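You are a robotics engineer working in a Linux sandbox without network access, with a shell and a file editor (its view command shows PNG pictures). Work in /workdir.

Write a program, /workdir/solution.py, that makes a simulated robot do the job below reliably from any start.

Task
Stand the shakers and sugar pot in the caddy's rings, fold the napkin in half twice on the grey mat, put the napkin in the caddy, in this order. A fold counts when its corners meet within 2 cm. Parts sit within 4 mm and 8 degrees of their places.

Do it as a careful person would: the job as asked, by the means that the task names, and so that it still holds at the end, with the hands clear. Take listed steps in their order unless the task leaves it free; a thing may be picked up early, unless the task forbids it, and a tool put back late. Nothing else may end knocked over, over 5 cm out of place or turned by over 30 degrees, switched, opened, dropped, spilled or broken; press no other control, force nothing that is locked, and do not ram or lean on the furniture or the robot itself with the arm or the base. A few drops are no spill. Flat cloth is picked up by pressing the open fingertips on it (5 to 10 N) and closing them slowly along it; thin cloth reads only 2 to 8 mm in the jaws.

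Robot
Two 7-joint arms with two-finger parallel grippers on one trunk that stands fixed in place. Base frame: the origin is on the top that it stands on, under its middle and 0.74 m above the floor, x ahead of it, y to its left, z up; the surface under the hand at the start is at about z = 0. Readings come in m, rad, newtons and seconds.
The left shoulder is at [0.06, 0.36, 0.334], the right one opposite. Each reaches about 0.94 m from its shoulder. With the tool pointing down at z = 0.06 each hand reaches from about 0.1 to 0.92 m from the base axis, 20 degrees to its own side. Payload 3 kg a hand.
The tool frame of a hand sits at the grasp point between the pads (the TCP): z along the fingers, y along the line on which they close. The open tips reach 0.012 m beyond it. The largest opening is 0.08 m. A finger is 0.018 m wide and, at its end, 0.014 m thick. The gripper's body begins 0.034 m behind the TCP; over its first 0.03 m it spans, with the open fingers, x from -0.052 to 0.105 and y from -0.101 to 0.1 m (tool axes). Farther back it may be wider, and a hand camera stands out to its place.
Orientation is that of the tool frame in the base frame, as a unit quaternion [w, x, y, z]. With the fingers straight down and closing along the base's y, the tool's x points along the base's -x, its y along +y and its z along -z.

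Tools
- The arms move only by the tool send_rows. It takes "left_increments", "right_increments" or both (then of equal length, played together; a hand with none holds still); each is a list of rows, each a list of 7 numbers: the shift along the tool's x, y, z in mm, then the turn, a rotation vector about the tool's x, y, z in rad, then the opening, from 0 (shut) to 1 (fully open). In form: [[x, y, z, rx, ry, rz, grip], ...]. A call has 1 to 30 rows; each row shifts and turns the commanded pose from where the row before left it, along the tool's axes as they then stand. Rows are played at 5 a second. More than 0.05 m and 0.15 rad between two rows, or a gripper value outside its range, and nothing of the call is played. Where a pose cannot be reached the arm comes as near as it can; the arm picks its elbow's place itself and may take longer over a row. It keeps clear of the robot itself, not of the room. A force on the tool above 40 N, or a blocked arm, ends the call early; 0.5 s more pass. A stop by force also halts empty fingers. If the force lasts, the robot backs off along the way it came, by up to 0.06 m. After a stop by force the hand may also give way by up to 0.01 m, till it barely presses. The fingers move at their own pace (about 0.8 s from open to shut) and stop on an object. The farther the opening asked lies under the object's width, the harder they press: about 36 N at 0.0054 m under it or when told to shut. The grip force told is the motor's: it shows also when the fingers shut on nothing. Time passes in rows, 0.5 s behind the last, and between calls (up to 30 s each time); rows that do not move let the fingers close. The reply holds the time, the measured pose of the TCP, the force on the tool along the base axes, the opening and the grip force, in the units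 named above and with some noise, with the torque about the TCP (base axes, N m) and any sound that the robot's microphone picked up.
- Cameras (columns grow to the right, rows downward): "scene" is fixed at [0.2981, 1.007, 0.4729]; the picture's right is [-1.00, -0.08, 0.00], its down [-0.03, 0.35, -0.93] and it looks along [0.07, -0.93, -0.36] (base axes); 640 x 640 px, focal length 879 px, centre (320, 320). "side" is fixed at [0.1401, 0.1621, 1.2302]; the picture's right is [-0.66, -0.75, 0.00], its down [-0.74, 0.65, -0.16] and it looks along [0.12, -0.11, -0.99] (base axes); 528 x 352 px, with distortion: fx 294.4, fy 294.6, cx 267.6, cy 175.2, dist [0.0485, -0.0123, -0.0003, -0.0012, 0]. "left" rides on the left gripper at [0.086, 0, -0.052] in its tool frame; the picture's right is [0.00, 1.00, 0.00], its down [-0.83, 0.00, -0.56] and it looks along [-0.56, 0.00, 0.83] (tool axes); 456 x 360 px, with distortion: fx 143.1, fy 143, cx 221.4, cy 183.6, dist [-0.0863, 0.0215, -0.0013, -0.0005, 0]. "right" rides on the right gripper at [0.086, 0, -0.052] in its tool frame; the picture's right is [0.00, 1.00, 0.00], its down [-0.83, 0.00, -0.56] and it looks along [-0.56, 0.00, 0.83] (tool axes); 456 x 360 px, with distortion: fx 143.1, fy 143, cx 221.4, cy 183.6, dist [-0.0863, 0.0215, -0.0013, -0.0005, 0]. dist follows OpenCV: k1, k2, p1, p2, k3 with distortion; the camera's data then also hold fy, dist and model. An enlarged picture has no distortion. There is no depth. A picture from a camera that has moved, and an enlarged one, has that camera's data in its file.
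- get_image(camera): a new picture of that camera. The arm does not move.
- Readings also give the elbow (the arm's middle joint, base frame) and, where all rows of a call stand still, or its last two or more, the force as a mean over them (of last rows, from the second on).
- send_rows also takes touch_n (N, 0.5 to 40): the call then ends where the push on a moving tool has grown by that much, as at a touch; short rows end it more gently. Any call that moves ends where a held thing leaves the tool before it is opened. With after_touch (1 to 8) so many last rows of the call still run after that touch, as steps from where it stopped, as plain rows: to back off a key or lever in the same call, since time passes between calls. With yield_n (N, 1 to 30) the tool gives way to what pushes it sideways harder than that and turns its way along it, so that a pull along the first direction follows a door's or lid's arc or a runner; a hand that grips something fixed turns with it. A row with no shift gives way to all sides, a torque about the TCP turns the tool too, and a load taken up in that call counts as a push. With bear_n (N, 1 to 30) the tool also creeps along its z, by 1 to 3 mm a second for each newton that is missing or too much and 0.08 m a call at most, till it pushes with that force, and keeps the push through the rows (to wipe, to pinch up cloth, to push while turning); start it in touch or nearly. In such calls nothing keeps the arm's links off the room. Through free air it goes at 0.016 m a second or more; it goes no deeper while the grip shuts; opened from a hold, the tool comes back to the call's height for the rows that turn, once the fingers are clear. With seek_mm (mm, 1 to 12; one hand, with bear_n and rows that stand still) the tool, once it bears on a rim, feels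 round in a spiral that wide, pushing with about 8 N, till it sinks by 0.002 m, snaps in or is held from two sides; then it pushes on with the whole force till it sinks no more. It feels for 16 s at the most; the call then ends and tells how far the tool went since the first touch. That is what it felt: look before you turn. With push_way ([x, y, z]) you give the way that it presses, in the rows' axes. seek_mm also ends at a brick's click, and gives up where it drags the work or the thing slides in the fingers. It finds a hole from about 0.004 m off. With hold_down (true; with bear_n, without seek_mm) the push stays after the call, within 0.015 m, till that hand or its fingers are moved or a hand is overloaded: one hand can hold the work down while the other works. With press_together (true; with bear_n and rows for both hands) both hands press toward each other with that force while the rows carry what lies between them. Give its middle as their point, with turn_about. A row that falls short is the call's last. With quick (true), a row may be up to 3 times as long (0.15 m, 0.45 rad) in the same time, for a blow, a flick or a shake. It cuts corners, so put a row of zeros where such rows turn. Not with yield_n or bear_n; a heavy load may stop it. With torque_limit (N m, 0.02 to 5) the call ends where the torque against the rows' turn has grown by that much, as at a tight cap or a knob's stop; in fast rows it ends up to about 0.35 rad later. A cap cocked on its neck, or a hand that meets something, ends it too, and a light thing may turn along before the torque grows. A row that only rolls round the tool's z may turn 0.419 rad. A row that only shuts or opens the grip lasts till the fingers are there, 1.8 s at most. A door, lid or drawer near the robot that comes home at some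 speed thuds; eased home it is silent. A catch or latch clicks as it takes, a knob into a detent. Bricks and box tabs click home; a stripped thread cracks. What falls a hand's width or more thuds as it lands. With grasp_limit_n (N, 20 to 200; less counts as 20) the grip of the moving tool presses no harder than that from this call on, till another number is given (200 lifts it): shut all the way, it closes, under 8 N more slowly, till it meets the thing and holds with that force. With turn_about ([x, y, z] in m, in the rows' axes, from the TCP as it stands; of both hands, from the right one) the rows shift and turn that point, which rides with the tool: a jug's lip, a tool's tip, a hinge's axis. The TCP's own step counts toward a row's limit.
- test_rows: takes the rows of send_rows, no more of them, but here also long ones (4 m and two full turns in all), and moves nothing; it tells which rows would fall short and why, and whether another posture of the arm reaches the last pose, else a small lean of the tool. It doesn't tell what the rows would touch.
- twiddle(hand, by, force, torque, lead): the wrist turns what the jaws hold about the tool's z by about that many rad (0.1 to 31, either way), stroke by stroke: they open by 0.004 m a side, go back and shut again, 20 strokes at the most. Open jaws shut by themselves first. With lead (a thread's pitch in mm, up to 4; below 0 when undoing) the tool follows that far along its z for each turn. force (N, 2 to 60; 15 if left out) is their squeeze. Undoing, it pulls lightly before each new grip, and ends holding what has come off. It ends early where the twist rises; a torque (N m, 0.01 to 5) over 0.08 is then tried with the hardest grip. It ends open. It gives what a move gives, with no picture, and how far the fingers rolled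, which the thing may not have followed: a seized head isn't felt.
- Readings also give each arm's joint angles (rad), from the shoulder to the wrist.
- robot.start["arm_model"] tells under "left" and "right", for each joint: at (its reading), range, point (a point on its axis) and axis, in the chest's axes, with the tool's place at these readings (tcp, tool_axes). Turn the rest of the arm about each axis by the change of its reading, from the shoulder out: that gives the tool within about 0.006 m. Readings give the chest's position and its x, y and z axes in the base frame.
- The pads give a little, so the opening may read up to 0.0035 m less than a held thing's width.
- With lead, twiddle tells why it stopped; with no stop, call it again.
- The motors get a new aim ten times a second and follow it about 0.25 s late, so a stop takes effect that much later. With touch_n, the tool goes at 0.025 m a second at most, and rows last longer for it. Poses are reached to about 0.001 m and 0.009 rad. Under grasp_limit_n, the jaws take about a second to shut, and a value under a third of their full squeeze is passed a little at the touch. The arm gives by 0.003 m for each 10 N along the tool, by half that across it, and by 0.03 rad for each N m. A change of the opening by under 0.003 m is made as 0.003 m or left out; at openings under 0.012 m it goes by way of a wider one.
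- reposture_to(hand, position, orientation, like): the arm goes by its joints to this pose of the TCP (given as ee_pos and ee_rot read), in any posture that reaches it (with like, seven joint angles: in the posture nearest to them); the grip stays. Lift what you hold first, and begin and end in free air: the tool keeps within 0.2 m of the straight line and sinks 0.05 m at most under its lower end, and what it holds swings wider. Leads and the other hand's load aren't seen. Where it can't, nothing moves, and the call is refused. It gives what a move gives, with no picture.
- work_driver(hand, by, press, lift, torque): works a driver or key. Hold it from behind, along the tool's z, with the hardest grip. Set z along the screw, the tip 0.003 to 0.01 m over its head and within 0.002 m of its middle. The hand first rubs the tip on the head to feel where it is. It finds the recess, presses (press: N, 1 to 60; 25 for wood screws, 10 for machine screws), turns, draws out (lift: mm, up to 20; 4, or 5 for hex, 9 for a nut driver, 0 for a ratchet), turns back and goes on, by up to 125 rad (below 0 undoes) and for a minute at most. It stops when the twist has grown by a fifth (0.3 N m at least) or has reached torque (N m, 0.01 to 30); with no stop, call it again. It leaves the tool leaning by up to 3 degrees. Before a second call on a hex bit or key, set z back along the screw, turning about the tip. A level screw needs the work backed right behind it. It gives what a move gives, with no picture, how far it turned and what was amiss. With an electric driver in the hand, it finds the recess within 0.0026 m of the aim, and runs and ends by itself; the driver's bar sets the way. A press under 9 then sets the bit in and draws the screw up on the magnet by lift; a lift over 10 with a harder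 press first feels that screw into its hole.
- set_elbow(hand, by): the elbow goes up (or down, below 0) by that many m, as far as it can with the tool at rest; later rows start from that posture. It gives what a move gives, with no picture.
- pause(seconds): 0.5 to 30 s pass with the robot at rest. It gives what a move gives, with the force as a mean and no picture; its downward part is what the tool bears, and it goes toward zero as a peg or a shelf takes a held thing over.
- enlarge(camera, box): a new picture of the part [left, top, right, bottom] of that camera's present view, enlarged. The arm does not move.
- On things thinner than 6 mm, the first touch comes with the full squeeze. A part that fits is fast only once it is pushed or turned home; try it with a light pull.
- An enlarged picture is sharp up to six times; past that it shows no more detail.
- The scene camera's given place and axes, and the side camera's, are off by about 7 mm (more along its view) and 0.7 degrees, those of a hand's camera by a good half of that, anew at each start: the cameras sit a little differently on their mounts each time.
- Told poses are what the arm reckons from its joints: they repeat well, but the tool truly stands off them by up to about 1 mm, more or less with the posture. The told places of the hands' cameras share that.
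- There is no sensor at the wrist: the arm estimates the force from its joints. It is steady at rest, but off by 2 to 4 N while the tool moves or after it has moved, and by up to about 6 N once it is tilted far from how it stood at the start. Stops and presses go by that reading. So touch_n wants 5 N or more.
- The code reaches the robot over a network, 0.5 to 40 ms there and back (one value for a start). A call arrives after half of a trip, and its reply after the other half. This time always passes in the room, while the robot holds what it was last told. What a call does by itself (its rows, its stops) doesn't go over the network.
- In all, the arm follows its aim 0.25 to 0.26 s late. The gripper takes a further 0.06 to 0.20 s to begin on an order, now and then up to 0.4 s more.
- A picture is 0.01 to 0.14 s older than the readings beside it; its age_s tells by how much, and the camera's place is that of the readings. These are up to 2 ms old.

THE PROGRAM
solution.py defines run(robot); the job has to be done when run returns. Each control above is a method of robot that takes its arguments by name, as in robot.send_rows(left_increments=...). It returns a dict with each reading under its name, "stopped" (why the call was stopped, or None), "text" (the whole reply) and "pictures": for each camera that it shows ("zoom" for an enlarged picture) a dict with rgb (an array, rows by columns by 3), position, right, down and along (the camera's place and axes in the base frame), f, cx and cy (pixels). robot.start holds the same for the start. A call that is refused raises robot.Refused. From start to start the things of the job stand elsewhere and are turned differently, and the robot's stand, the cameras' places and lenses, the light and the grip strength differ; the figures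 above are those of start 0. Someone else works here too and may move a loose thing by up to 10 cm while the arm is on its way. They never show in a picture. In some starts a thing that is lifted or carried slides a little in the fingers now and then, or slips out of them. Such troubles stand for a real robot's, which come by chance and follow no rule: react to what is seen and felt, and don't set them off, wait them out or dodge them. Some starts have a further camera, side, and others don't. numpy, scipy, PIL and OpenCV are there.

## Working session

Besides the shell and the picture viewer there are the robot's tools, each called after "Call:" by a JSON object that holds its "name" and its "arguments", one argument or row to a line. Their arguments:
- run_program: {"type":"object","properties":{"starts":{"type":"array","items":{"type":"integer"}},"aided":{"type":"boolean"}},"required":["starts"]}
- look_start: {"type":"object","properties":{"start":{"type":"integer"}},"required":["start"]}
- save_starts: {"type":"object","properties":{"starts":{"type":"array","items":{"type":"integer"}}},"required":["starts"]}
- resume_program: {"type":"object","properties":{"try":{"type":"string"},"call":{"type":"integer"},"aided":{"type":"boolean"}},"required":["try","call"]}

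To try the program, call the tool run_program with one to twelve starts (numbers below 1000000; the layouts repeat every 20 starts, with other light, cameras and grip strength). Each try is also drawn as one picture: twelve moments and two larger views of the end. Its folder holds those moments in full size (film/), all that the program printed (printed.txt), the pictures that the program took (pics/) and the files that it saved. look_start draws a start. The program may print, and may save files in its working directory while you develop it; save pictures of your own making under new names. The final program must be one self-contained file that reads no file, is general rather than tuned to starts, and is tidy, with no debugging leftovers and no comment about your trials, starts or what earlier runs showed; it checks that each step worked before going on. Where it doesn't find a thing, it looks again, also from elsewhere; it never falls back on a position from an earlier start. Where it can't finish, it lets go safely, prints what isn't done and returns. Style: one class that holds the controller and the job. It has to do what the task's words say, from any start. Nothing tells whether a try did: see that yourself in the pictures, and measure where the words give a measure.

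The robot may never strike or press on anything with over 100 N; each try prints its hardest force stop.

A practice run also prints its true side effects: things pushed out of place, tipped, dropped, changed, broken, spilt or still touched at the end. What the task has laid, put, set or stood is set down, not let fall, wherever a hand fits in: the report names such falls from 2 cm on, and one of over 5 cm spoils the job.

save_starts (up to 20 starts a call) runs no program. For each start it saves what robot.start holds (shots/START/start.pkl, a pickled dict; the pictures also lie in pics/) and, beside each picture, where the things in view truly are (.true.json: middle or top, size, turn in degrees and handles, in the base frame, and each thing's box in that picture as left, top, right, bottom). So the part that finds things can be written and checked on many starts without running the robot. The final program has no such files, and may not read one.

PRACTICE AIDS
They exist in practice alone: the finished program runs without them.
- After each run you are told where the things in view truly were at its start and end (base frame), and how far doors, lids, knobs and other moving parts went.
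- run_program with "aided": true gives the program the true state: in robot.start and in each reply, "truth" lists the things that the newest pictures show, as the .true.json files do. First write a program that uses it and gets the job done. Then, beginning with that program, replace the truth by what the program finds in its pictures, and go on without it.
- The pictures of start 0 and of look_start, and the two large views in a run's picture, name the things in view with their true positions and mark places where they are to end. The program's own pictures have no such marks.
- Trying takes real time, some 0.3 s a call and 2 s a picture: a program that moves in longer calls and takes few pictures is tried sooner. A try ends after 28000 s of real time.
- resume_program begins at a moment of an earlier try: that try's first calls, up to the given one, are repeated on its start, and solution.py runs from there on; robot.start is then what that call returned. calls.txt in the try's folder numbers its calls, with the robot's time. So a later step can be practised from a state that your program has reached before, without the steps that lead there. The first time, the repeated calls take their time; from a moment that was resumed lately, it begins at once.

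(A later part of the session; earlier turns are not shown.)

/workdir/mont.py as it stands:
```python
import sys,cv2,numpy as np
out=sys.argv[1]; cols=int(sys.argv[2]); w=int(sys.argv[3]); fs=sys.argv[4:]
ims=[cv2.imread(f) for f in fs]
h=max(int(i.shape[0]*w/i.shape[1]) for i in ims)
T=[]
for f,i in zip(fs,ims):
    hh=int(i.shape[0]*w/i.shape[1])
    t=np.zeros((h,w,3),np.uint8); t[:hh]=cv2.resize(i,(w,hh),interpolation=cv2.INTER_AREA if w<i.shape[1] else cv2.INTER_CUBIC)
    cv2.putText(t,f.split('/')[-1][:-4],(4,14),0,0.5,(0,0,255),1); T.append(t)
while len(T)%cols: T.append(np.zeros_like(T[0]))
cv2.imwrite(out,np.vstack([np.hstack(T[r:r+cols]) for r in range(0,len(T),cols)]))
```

View /workdir/v/m.png

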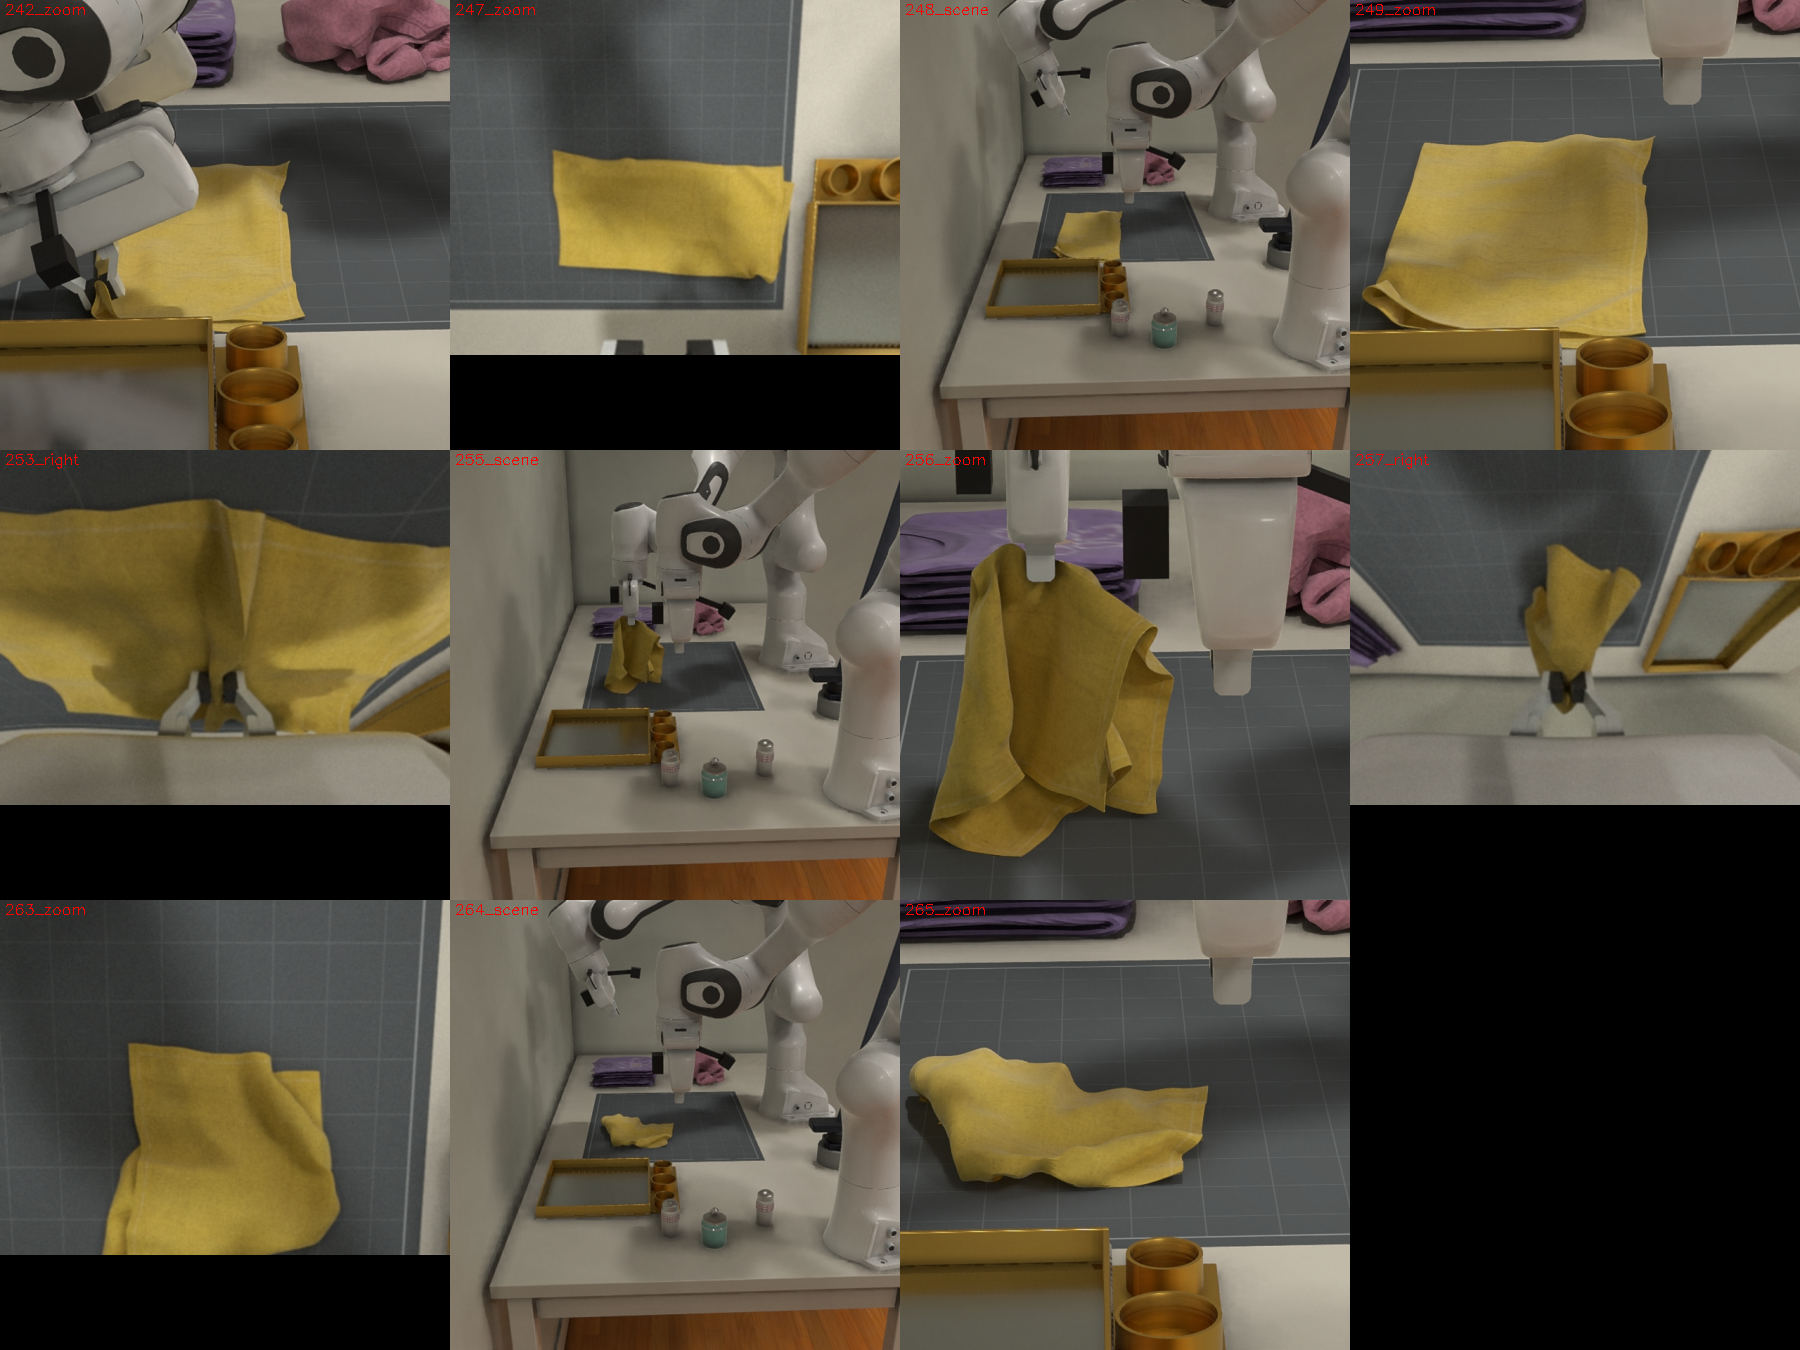

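```bash
cd /workdir
R=runs/010_start1; ls $R/pics/*.png | tail -18 | tr '\n' ' '; python3 mont.py v/m.png 3 640 $R/pics/23*_left.png $R/pics/23*_right.png $(ls $R/pics/23*_zoom.png|tail -1)
```

```text
runs/010_start1/pics/225_zoom.png runs/010_start1/pics/226_side.png runs/010_start1/pics/234_left.png runs/010_start1/pics/235_right.png runs/010_start1/pics/237_scene.png runs/010_start1/pics/238_zoom.png runs/010_start1/pics/241_scene.png runs/010_start1/pics/242_zoom.png runs/010_start1/pics/247_zoom.png runs/010_start1/pics/248_scene.png runs/010_start1/pics/249_zoom.png runs/010_start1/pics/253_right.png runs/010_start1/pics/255_scene.png runs/010_start1/pics/256_zoom.png runs/010_start1/pics/257_right.png runs/010_start1/pics/263_zoom.png runs/010_start1/pics/264_scene.png runs/010_start1/pics/265_zoom.png 
```

View /workdir/v/m.png

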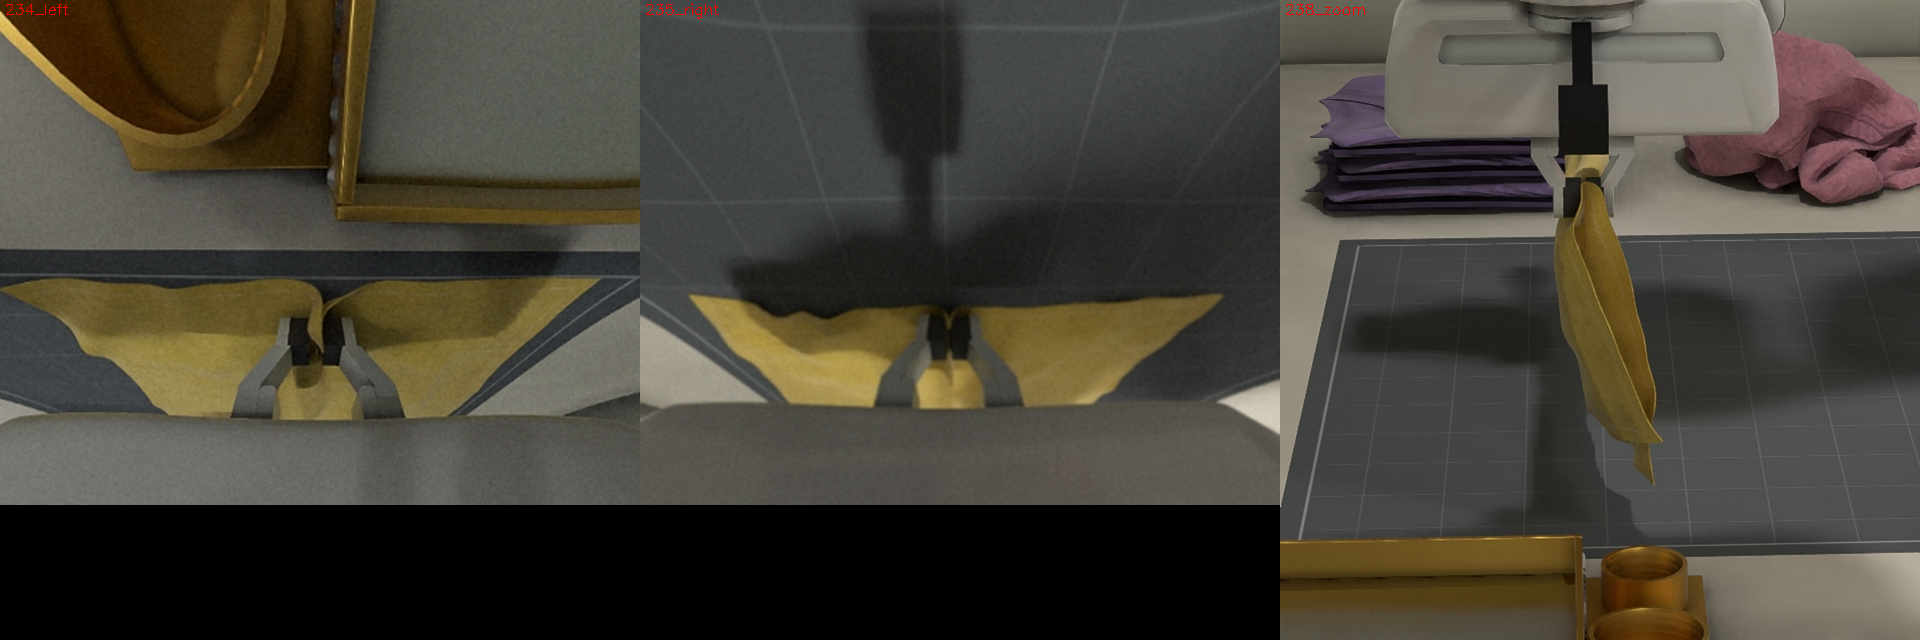

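```bash
cd /workdir && ls && cat base.py && cat e.py
```

```text
base.py
e.py
kin.py
mont.py
ortho.py
pics
runs
shots
solution.py
start0
v
from scipy.optimize import least_squares
import numpy as np, time, pickle, cv2
from scipy.spatial.transform import Rotation as Rot
np.set_printoptions(precision=4,suppress=True,linewidth=200)
H=('left','right')
MODEL={'left': {'at': [-0.33318, -0.39375, 0.01187, 2.60281, 0.00471, 0.93148, -0.32725], 'range': [[-2.86234, 2.86234], [-1.72788, 1.72788], [-2.86234, 2.86234], [0.10472, 3.03687], [-2.86234, 2.86234], [-0.57596, 3.12414], [-3.64774, 2.07694]], 'point': [[0.06, 0.36, 0.0], [0.06, 0.36, 0.0], [-0.0546, 0.3204, 0.2919], [0.0177, 0.3443, 0.3235], [0.3567, 0.4582, 0.161], [0.3567, 0.4582, 0.161], [0.4402, 0.4864, 0.0541]], 'axis': [[0.0, 0.0, -1.0], [-0.327, 0.945, 0.0], [0.3626, 0.1255, -0.9235], [-0.3165, 0.9486, 0.0046], [-0.761, -0.2568, 0.5958], [-0.3192, 0.9477, 0.0009], [-0.0008, -0.0012, 1.0]], 'slides': [False, False, False, False, False, False, False], 'tcp': [0.4402, 0.4866, -0.0459], 'tool_axes': [[-1.0, 0.0024, -0.0008], [0.0024, 1.0, 0.0012], [0.0008, 0.0012, -1.0]]}, 'right': {'at': [0.6428, 0.35535, 0.0747, 1.70431, -0.02932, 1.0821, 0.72553], 'range': [[-2.86234, 2.86234], [-1.72788, 1.72788], [-2.86234, 2.86234], [0.10472, 3.03687], [-2.86234, 2.86234], [-0.57596, 3.12414], [-3.64774, 2.07694]], 'point': [[0.06, -0.36, 0.0], [0.06, -0.36, 0.0], [0.148, -0.2941, 0.2963], [0.2061, -0.2429, 0.2677], [0.4901, 0.0063, 0.1605], [0.4901, 0.0063, 0.1605], [0.5559, 0.0648, 0.0536]], 'axis': [[0.0, 0.0, 1.0], [-0.5995, 0.8004, 0.0], [0.2785, 0.2086, 0.9375], [-0.6538, 0.7562, 0.026], [0.6602, 0.5869, -0.4687], [-0.6644, 0.7474, 0.0], [0.0007, 0.0006, -1.0]], 'slides': [False, False, False, False, False, False, False], 'tcp':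 [0.556, 0.0649, -0.0464], 'tool_axes': [[-1.0, -0.0011, -0.0007], [-0.0011, 1.0, 0.0006], [0.0007, 0.0006, -1.0]]}}
def q2R(q): return Rot.from_quat([q[1],q[2],q[3],q[0]])
def down(yaw=0.0, pitch=0.0, roll=0.0):
    return Rot.from_euler('z',yaw)*Rot.from_euler('y',pitch)*Rot.from_euler('x',roll)*Rot.from_matrix(np.diag([-1.,1,-1]))

class C:
    def __init__(s,robot):
        s.r=robot; s.last=robot.start
        if 'left_ee_pos' not in s.last: s.last=robot.pause(seconds=0.5)
        s.g={h:(s.last[h+'_grip_width']/0.08 if s.last[h+'_grip_width']>0.012 else 0.) for h in H}; s.n=0
        s.model=robot.start.get('arm_model') or MODEL
        s.g={h:min(1.,v) for h,v in s.g.items()}
        s.cmd={}
        for h in H: s.sync(h)
    def sync(s,h): s.cmd[h]=(s.pos(h),s.rot(h))
    def F(s,h): return np.array(s.last.get(h+'_mean force',s.last[h+'_ft_force']))
    def press(s,h,f=8,log=False):
        f0=s.F(h)[2]; d=1.5
        for i in range(14):
            s.send({h:[list(s.cmd[h][1].inv().apply([0,0,-d]))+[0,0,0,s.g[h]]]})
            F=s.F(h)[2]; e=(s.pos(h)[2]-s.cmd[h][0][2])*1000
            if log: print('      cmd %.4f z %.4f e %.1f F %.1f'%(s.cmd[h][0][2],s.pos(h)[2],e,F),s.last[h+'_moment'])
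            if F>=f-0.5 or s.last['stopped']: break
            d=1.0 if F<3 else 0.6
    def pos(s,h): return np.array(s.last[h+'_ee_pos'])
    def rot(s,h): return q2R(s.last[h+'_ee_rot'])
    def send(s,rows,**kw):
        s.last=s.r.send_rows(**{h+'_increments':[[float(x) for x in r] for r in rr] for h,rr in rows.items()},**kw)
        for h,rr in rows.items():
            p,R=s.cmd[h]
            for r in rr:
                p=p+R.apply(np.array(r[:3])/1000); R=R*Rot.from_rotvec(r[3:6])
            s.cmd[h]=(p,R)
        if s.last['stopped'] or 'out of reach' in s.last['text'] or 'bear_n' in kw:
            for h in rows: s.sync(h)
        return s.last
    def go(s,step=0.03,turn=0.12,quiet=False,**a):
        """left=[(p,R,g),...] waypoints"""
        W={h:a.pop(h) for h in H if h in a}
        W={h:(w if isinstance(w,list) else [w]) for h,w in W.items()}
        cur={h:s.cmd[h]+(s.g[h],) for h in W}; rows={h:[] for h in W}
        for k in range(len(next(iter(W.values())))):
            tg={}
            for h in W:
                w=tuple(W[h][k])+(None,None)
                tg[h]=(cur[h][0] if w[0] is None else np.array(w[0],float),cur[h][1] if w[1] is None else w[1],cur[h][2] if w[2] is None else w[2])
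            n=int(max([1]+[max(np.ceil(np.linalg.norm(tg[h][0]-cur[h][0])/step),np.ceil((cur[h][1].inv()*tg[h][1]).magnitude()/turn)) for h in W]))
            for h in W:
                p,R,g=cur[h]; rv=(R.inv()*tg[h][1]).as_rotvec()/n; d=(tg[h][0]-p)/n
                for i in range(n):
                    rows[h].append(list(R.inv().apply(d)*1000)+list(rv)+[g+(tg[h][2]-g)*(i+1)/n]); R=R*Rot.from_rotvec(rv)
            cur=tg
        N=len(next(iter(rows.values())))
        for i in range(0,N,30):
            s.send({h:r[i:i+30] for h,r in rows.items()},**a)
            if s.last['stopped']: break
        for h in W: s.g[h]=cur[h][2]
        if not quiet:
            for h in W: print('go',h,cur[h][0],'err',(s.pos(h)-cur[h][0])*1000,'F',s.last[h+'_ft_force'],'w',s.last[h+'_grip_width'],s.last['stopped'],'t',s.last['t'],'q',s.q(h).round(2))
            s.extra()
    def extra(s):
        for l in s.last['text'].split('\n'):
            if not l.startswith(('left_','right_','chest','t:','left joints','right joints','stops so far')): print('   >>',l)
    def grip(s,h,g,n=1,**kw):
        s.send({h:[[0]*6+[s.g[h]+(g-s.g[h])*(i+1)/n] for i in range(n)]},**kw); s.g[h]=g
    def pinch(s,w=0.04,n=5,z=0.0122,**a):
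        """left=(xy,R)"""
        g=w/0.08
        s.go(quiet=True,**{h:[(np.r_[xy,0.05],R,g),(np.r_[xy,0.022],R)] for h,(xy,R) in a.items()})
        s.go(quiet=True,step=0.003,**{h:(np.r_[xy,z],R) for h,(xy,R) in a.items()})
        f={h:s.F(h) for h in a}; st=s.last['stopped']
        s.send({h:[[0]*6+[g*(1-(i+1)/n)] for i in range(n)] for h in a})
        for h in a:
            s.g[h]=0; print('pinch',h,s.pos(h),'F',f[h],s.F(h),'w',s.last[h+'_grip_width'],st,s.last['stopped'],s.last['t'],s.q(h).round(2))
        s.extra()
    def pic(s,cam,box=None,name=None):
        r=s.r.get_image(camera=cam) if box is None else s.r.enlarge(camera=cam,box=[int(b) for b in box])
        p=next(iter(r['pictures'].values()))
        if name: pickle.dump(dict(p),open(name+'.pkl','wb'))
        return p
    def zoom_at(s,cam,P,size):
        p=s.r.start['pictures'][cam] if cam in getattr(s.r.start,'get',lambda *a:{})('pictures',{}) and cam in('scene','side') else s.pic(cam)
        d=np.array(P)-p['position']; z=d@p['along']; u=p['f']*(d@p['right'])/z+p['cx']; v=p['f']*(d@p['down'])/z+p['cy']; r=p['f']*size/z/2
        Hh,Ww=p['rgb'].shape[:2]
        return s.pic(cam,[max(0,u-r),max(0,v-r),min(Ww,u+r),min(Hh,v+r)])
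    def nap(s,tag=''):
        for t in s.last.get('truth',[]):
            if t['name']=='napkin':
                print('NAP',tag,{k:v for k,v in t.items() if k not in('name','corners','box')}); return np.array(t.get('own_corners',t.get('corners')))
    def top(s,h='right',at=(0.4,-0.23),z=0.33,name=None):
        s.go(quiet=True,step=0.045,**{h:[(np.r_[s.pos(h)[:2],max(0.12,s.pos(h)[2])],),([at[0]+0.09,at[1],z],down(0,0.45),1.0)]})
        return s.pic(h,[130,60,320,230],name)
    def fk(s,h,q):
        m=s.model[h]; R=np.eye(3); t=np.zeros(3)
        for i in range(7):
            a=np.array(m['axis'][i]);a=a/np.linalg.norm(a);p=np.array(m['point'][i])
            Ri=Rot.from_rotvec(a*(q[i]-m['at'][i])).as_matrix()
            t=R@(p-Ri@p)+t; R=R@Ri
        return R@np.array(m['tcp'])+t+[0,0,.334],Rot.from_matrix(R@np.array(m['tool_axes']).T)
    def ik(s,h,p,R):
        m=s.model[h]; lo,hi=np.array(m['range']).T; sg=m['axis'][0][2]
        az=np.arctan2(p[1]-m['point'][0][1],p[0]-.06)
        x=R.apply([-1,0,0]); yaw=np.arctan2(x[1],x[0]); q7=(sg*(az-yaw)+0.785+np.pi)%(2*np.pi)-np.pi-0.785
        q0=np.clip(np.array([az*sg,0.3,0,2.0,0,0.8,q7]),lo+1e-3,hi-1e-3)
        def f(q):
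            pp,RR=s.fk(h,q); return np.r_[pp-p,0.2*(RR*R.inv()).as_rotvec(),1e-3*q[[2,4]]]
        r=least_squares(f,q0,bounds=(lo,hi),max_nfev=40)
        return r.x,np.linalg.norm(r.fun[:6])
    def q(s,h): return np.array(s.last[h+'_joint angles'])
    def repost(s,h,p,R):
        q,e=s.ik(h,np.array(p),R); x,y,z,w=R.as_quat(); t=s.last['t']
        s.last=s.r.reposture_to(hand=h,position=[float(v) for v in p],orientation=[w,x,y,z],like=[float(v) for v in q])
        s.sync(h)
        print('repost',h,p,'want',q,'got',s.q(h),'dt',s.last['t']-t,s.pos(h)); s.extra()
def yaw_for(direction,ref=0.0):
    """yaw so that jaws close along direction"""
    y=np.arctan2(direction[1],direction[0])-np.pi/2
    return (y-ref+np.pi/2)%np.pi-np.pi/2+ref
def tilt(R,a,az=0.0):
    """lean so that the wrist goes toward azimuth az"""
    return Rot.from_rotvec(a*np.array([-np.sin(az),np.cos(az),0]))*R
def gaps(K):
    return [round(float(np.linalg.norm(K[i]-K[j]))*1000) for i,j in((0,1),(2,3),(0,3),(1,2),(0,2),(1,3))]
def run(robot):
    c=C(robot); d=np.pi/2
    c.pic('side'); c.last=robot.pause(seconds=0.5); K=c.nap()
    a=(K[2,:2]+K[3,:2])/2+[0.003,-0.02]; b=(K[0,:2]+K[1,:2])/2+[0.008,0.02]
    Rl,Rr=down(-d),down(d)
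    c.go(left=(np.r_[a,0.15],Rl),right=(np.r_[b,0.15],Rr))
    c.pinch(w=0.05,left=(a,Rl),right=(b,Rr),z=0.012)
    c.pic('left');c.pic('right')
    def path(ws,**k):
        c.go(left=[([x,a[1],z],tilt(Rl,t)) for x,z,t in ws],right=[([x,b[1],z],tilt(Rr,t)) for x,z,t in ws],**k)
    path([(a[0],0.19,0)],step=0.015); K=c.nap('hang'); print(gaps(K)); c.zoom_at('scene',[0.45,-0.1,0.1],0.35)
    path([(0.36,0.19,0),(0.38,0.15,0),(0.42,0.12,0.1),(0.53,0.03,0.4),(0.545,0.022,0.4)],step=0.012); K=c.nap('laid'); print(gaps(K)); c.zoom_at('scene',[0.45,-0.1,0.05],0.35)
    c.send({h:[[0]*6+[g] for g in (0.1,0.2)] for h in H}); c.g={h:0.2 for h in H}
    path([(0.575,0.03,0.4),(0.58,0.1,0.2)],step=0.012); K=c.nap('free'); print(gaps(K))
    c.go(left=([0.4,0.2,0.25],down()))
    c.repost('right',[0.54,-0.2,0.33],down(0,0.45)); c.pic('right',[130,60,320,230],'f1'); c.zoom_at('scene',[0.45,-0.2,0.0],0.3)
    m=np.array([K[:,0].mean()+0.082,K[:,1].mean()]); R=down(0)
    c.pinch(w=0.06,right=(m,R),z=0.0125); c.pic('right')
    c.go(right=(np.r_[m,0.19],),step=0.015); K=c.nap('hang2'); print(gaps(K)); c.zoom_at('scene',[0.45,-0.2,0.1],0.3); c.pic('right')
    c.go(right=[([m[0],y,z],tilt(R,t,d)) for y,z,t in [(-0.3,0.19,0),(-0.28,0.15,0),(-0.24,0.12,0.1),(-0.13,0.03,0.4),(-0.115,0.024,0.4)]],step=0.012); K=c.nap('laid2'); print(gaps(K))
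    c.grip('right',0.2,2)
    c.go(right=[([m[0],-0.085,0.032],),([m[0],-0.08,0.1],R)],step=0.012)
    c.repost('right',[0.54,-0.2,0.33],down(0,0.45)); c.pic('right',[170,90,280,190],'f2'); c.zoom_at('scene',[0.45,-0.2,0.0],0.3)
    K=c.nap('end'); print(gaps(K))
```

```bash
cd /workdir && cat kin.py ortho.py mont.py && ls runs && ls shots/0 shots/0/pics && cat shots/0/pics/000_scene.true.json
```

```text
import numpy as np,pickle
from scipy.spatial.transform import Rotation as Rot
from scipy.optimize import least_squares
S=pickle.load(open('/workdir/shots/0/start.pkl','rb'))
def fk(h,q,pts=False):
    m=S['arm_model'][h]; R=np.eye(3); t=np.zeros(3); P=[]
    for i in range(7):
        a=np.array(m['axis'][i]);a=a/np.linalg.norm(a);p=np.array(m['point'][i])
        P.append(R@p+t+[0,0,.334])
        Ri=Rot.from_rotvec(a*(q[i]-m['at'][i])).as_matrix()
        t=R@(p-Ri@p)+t; R=R@Ri
    p=R@np.array(m['tcp'])+t+[0,0,.334]; Rt=R@np.array(m['tool_axes']).T
    return (p,Rt,P) if pts else (p,Rt)
def down(yaw=0.0, pitch=0.0,roll=0):
    return (Rot.from_euler('z',yaw)*Rot.from_euler('y',pitch)*Rot.from_euler('x',roll)).as_matrix()@np.diag([-1.,1,-1])
def ik(h,p,R,q0=None):
    m=S['arm_model'][h]; lo,hi=np.array(m['range']).T
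    if q0 is None:
        az=np.arctan2(p[1]-m['point'][0][1],p[0]-.06)
        q0=np.array([az*m['axis'][0][2],0.3,0,2.0,0,0.8,0.])
    def f(q):
        pp,RR=fk(h,q); return np.r_[pp-p,0.2*Rot.from_matrix(RR@R.T).as_rotvec(),1e-4*(q-q0)]
    r=least_squares(f,np.clip(q0,lo+1e-3,hi-1e-3),bounds=(lo,hi),max_nfev=60)
    return r.x,np.linalg.norm(r.fun[:6])
if __name__=='__main__':
    for h in('left','right'):
        print(h)
        for x in (0.15,0.2,0.25,0.3,0.4,0.5,0.6):
            print(x,' '.join('%3d'%(1000*ik(h,np.array([x,y,0.012]),down())[1]) for y in np.arange(0.2,-0.6,-0.05)))
        print('y  ',' '.join('%3d'%round(100*y) for y in np.arange(0.2,-0.6,-0.05)))
import numpy as np,cv2
def project(pic,P):
    d=np.asarray(P,float)-pic['position']
    z=d@pic['along']; x=d@pic['right']/z; y=d@pic['down']/z
    if 'dist' in pic:
        k1,k2,p1,p2,k3=pic['dist']; r2=x*x+y*y; k=1+k1*r2+k2*r2*r2+k3*r2**3
        x,y=x*k+2*p1*x*y+p2*(r2+2*x*x),y*k+p1*(r2+2*y*y)+2*p2*x*y
    uv=np.stack([pic['f']*x+pic['cx']-.5,pic.get('fy',pic['f'])*y+pic['cy']-.5],-1)
    uv[z<0.01]=-1e4
    return uv
def ortho(pic,x0,x1,y0,y1,res=0.001,z=0):
    X,Y=np.meshgrid(np.arange(x0,x1,res),np.arange(y0,y1,res),indexing='ij')
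    uv=project(pic,np.stack([X,Y,X*0+z],-1)).astype(np.float32)
    return cv2.remap(pic['rgb'],uv[...,0],uv[...,1],cv2.INTER_LINEAR)
def grid(im,x0,y0,res,step=0.1):
    im=im.copy()
    for k in range(-20,20):
        r=int(round((k*step-x0)/res)); c=int(round((k*step-y0)/res))
        if 0<=r<im.shape[0]: cv2.line(im,(0,r),(im.shape[1],r),(0,255,255),1); cv2.putText(im,'%.2f'%(k*step),(2,r-2),0,.4,(255,0,0))
        if 0<=c<im.shape[1]: cv2.line(im,(c,0),(c,im.shape[0]),(0,255,255),1); cv2.putText(im,'%.2f'%(k*step),(c+2,12),0,.4,(255,0,0))
    return im
import sys,cv2,numpy as np
out=sys.argv[1]; cols=int(sys.argv[2]); w=int(sys.argv[3]); fs=sys.argv[4:]
ims=[cv2.imread(f) for f in fs]
h=max(int(i.shape[0]*w/i.shape[1]) for i in ims)
T=[]
for f,i in zip(fs,ims):
    hh=int(i.shape[0]*w/i.shape[1])
    t=np.zeros((h,w,3),np.uint8); t[:hh]=cv2.resize(i,(w,hh),interpolation=cv2.INTER_AREA if w<i.shape[1] else cv2.INTER_CUBIC)
    cv2.putText(t,f.split('/')[-1][:-4],(4,14),0,0.5,(0,0,255),1); T.append(t)
while len(T)%cols: T.append(np.zeros_like(T[0]))
cv2.imwrite(out,np.vstack([np.hstack(T[r:r+cols]) for r in range(0,len(T),cols)]))
002_start0
003_start1
004_start1
005_start1
006_start1
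007_start1
008_start1
009_start1
010_start1
shots/0:
pics
start.pkl

shots/0/pics:
000_left.json
000_left.png
000_left.true.json
000_right.json
000_right.png
000_right.true.json
000_scene.json
000_scene.png
000_scene.true.json
000_side.json
000_side.png
000_side.true.json
{"time_s": 0.0, "things": [{"name": "shaker", "centre": [0.137, 0.21, 0.037], "size": [0.034, 0.033, 0.073], "yaw": 102.0, "tilt": 0, "foot_top_z": [0.0, 0.073], "box": [524, 426, 563, 502]}, {"name": "shaker", "centre": [0.464, 0.287, 0.037], "size": [0.034, 0.033, 0.073], "yaw": 108.0, "tilt": 0, "foot_top_z": [0.0, 0.073], "box": [189, 451, 228, 530]}, {"name": "sugar pot", "centre": [0.249, 0.316, 0.037], "size": [0.048, 0.047, 0.073], "yaw": 91.0, "tilt": 0, "foot_top_z": [0.0, 0.073], "box": [409, 477, 465, 563]}, {"name": "napkin", "centre": [0.276, 0.108, 0.014], "corners": [[0.175, 0.177, 0.02], [0.19, 0.031, 0.001], [0.382, 0.031, 0.013], [0.353, 0.205, 0.001]], "top_z": 0.043, "own_corners": [[0.219, 0.187, 0.001], [0.19, 0.031, 0.001], [0.351, 0.022, 0.001], [0.353, 0.205, 0.001]], "lies_open": 0.3, "box": [315, 386, 501, 481]}, {"name": "grey mat", "top": [0.4, -0.285, 0.0], "size": [0.54, 0.45], "yaw": 90.0}, {"name": "caddy", "top": [0.575, 0.125, 0.005], "size": [0.224, 0.224], "yaw": 90.0}, {"name": "caddy", "centre": [0.544, 0.125, 0.013], "size": [0.232, 0.294, 0.026], "yaw": 90.0, "tilt": 0, "foot_top_z": [0.0, 0.026], "box": [1, 374, 306, 494]}]}
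```

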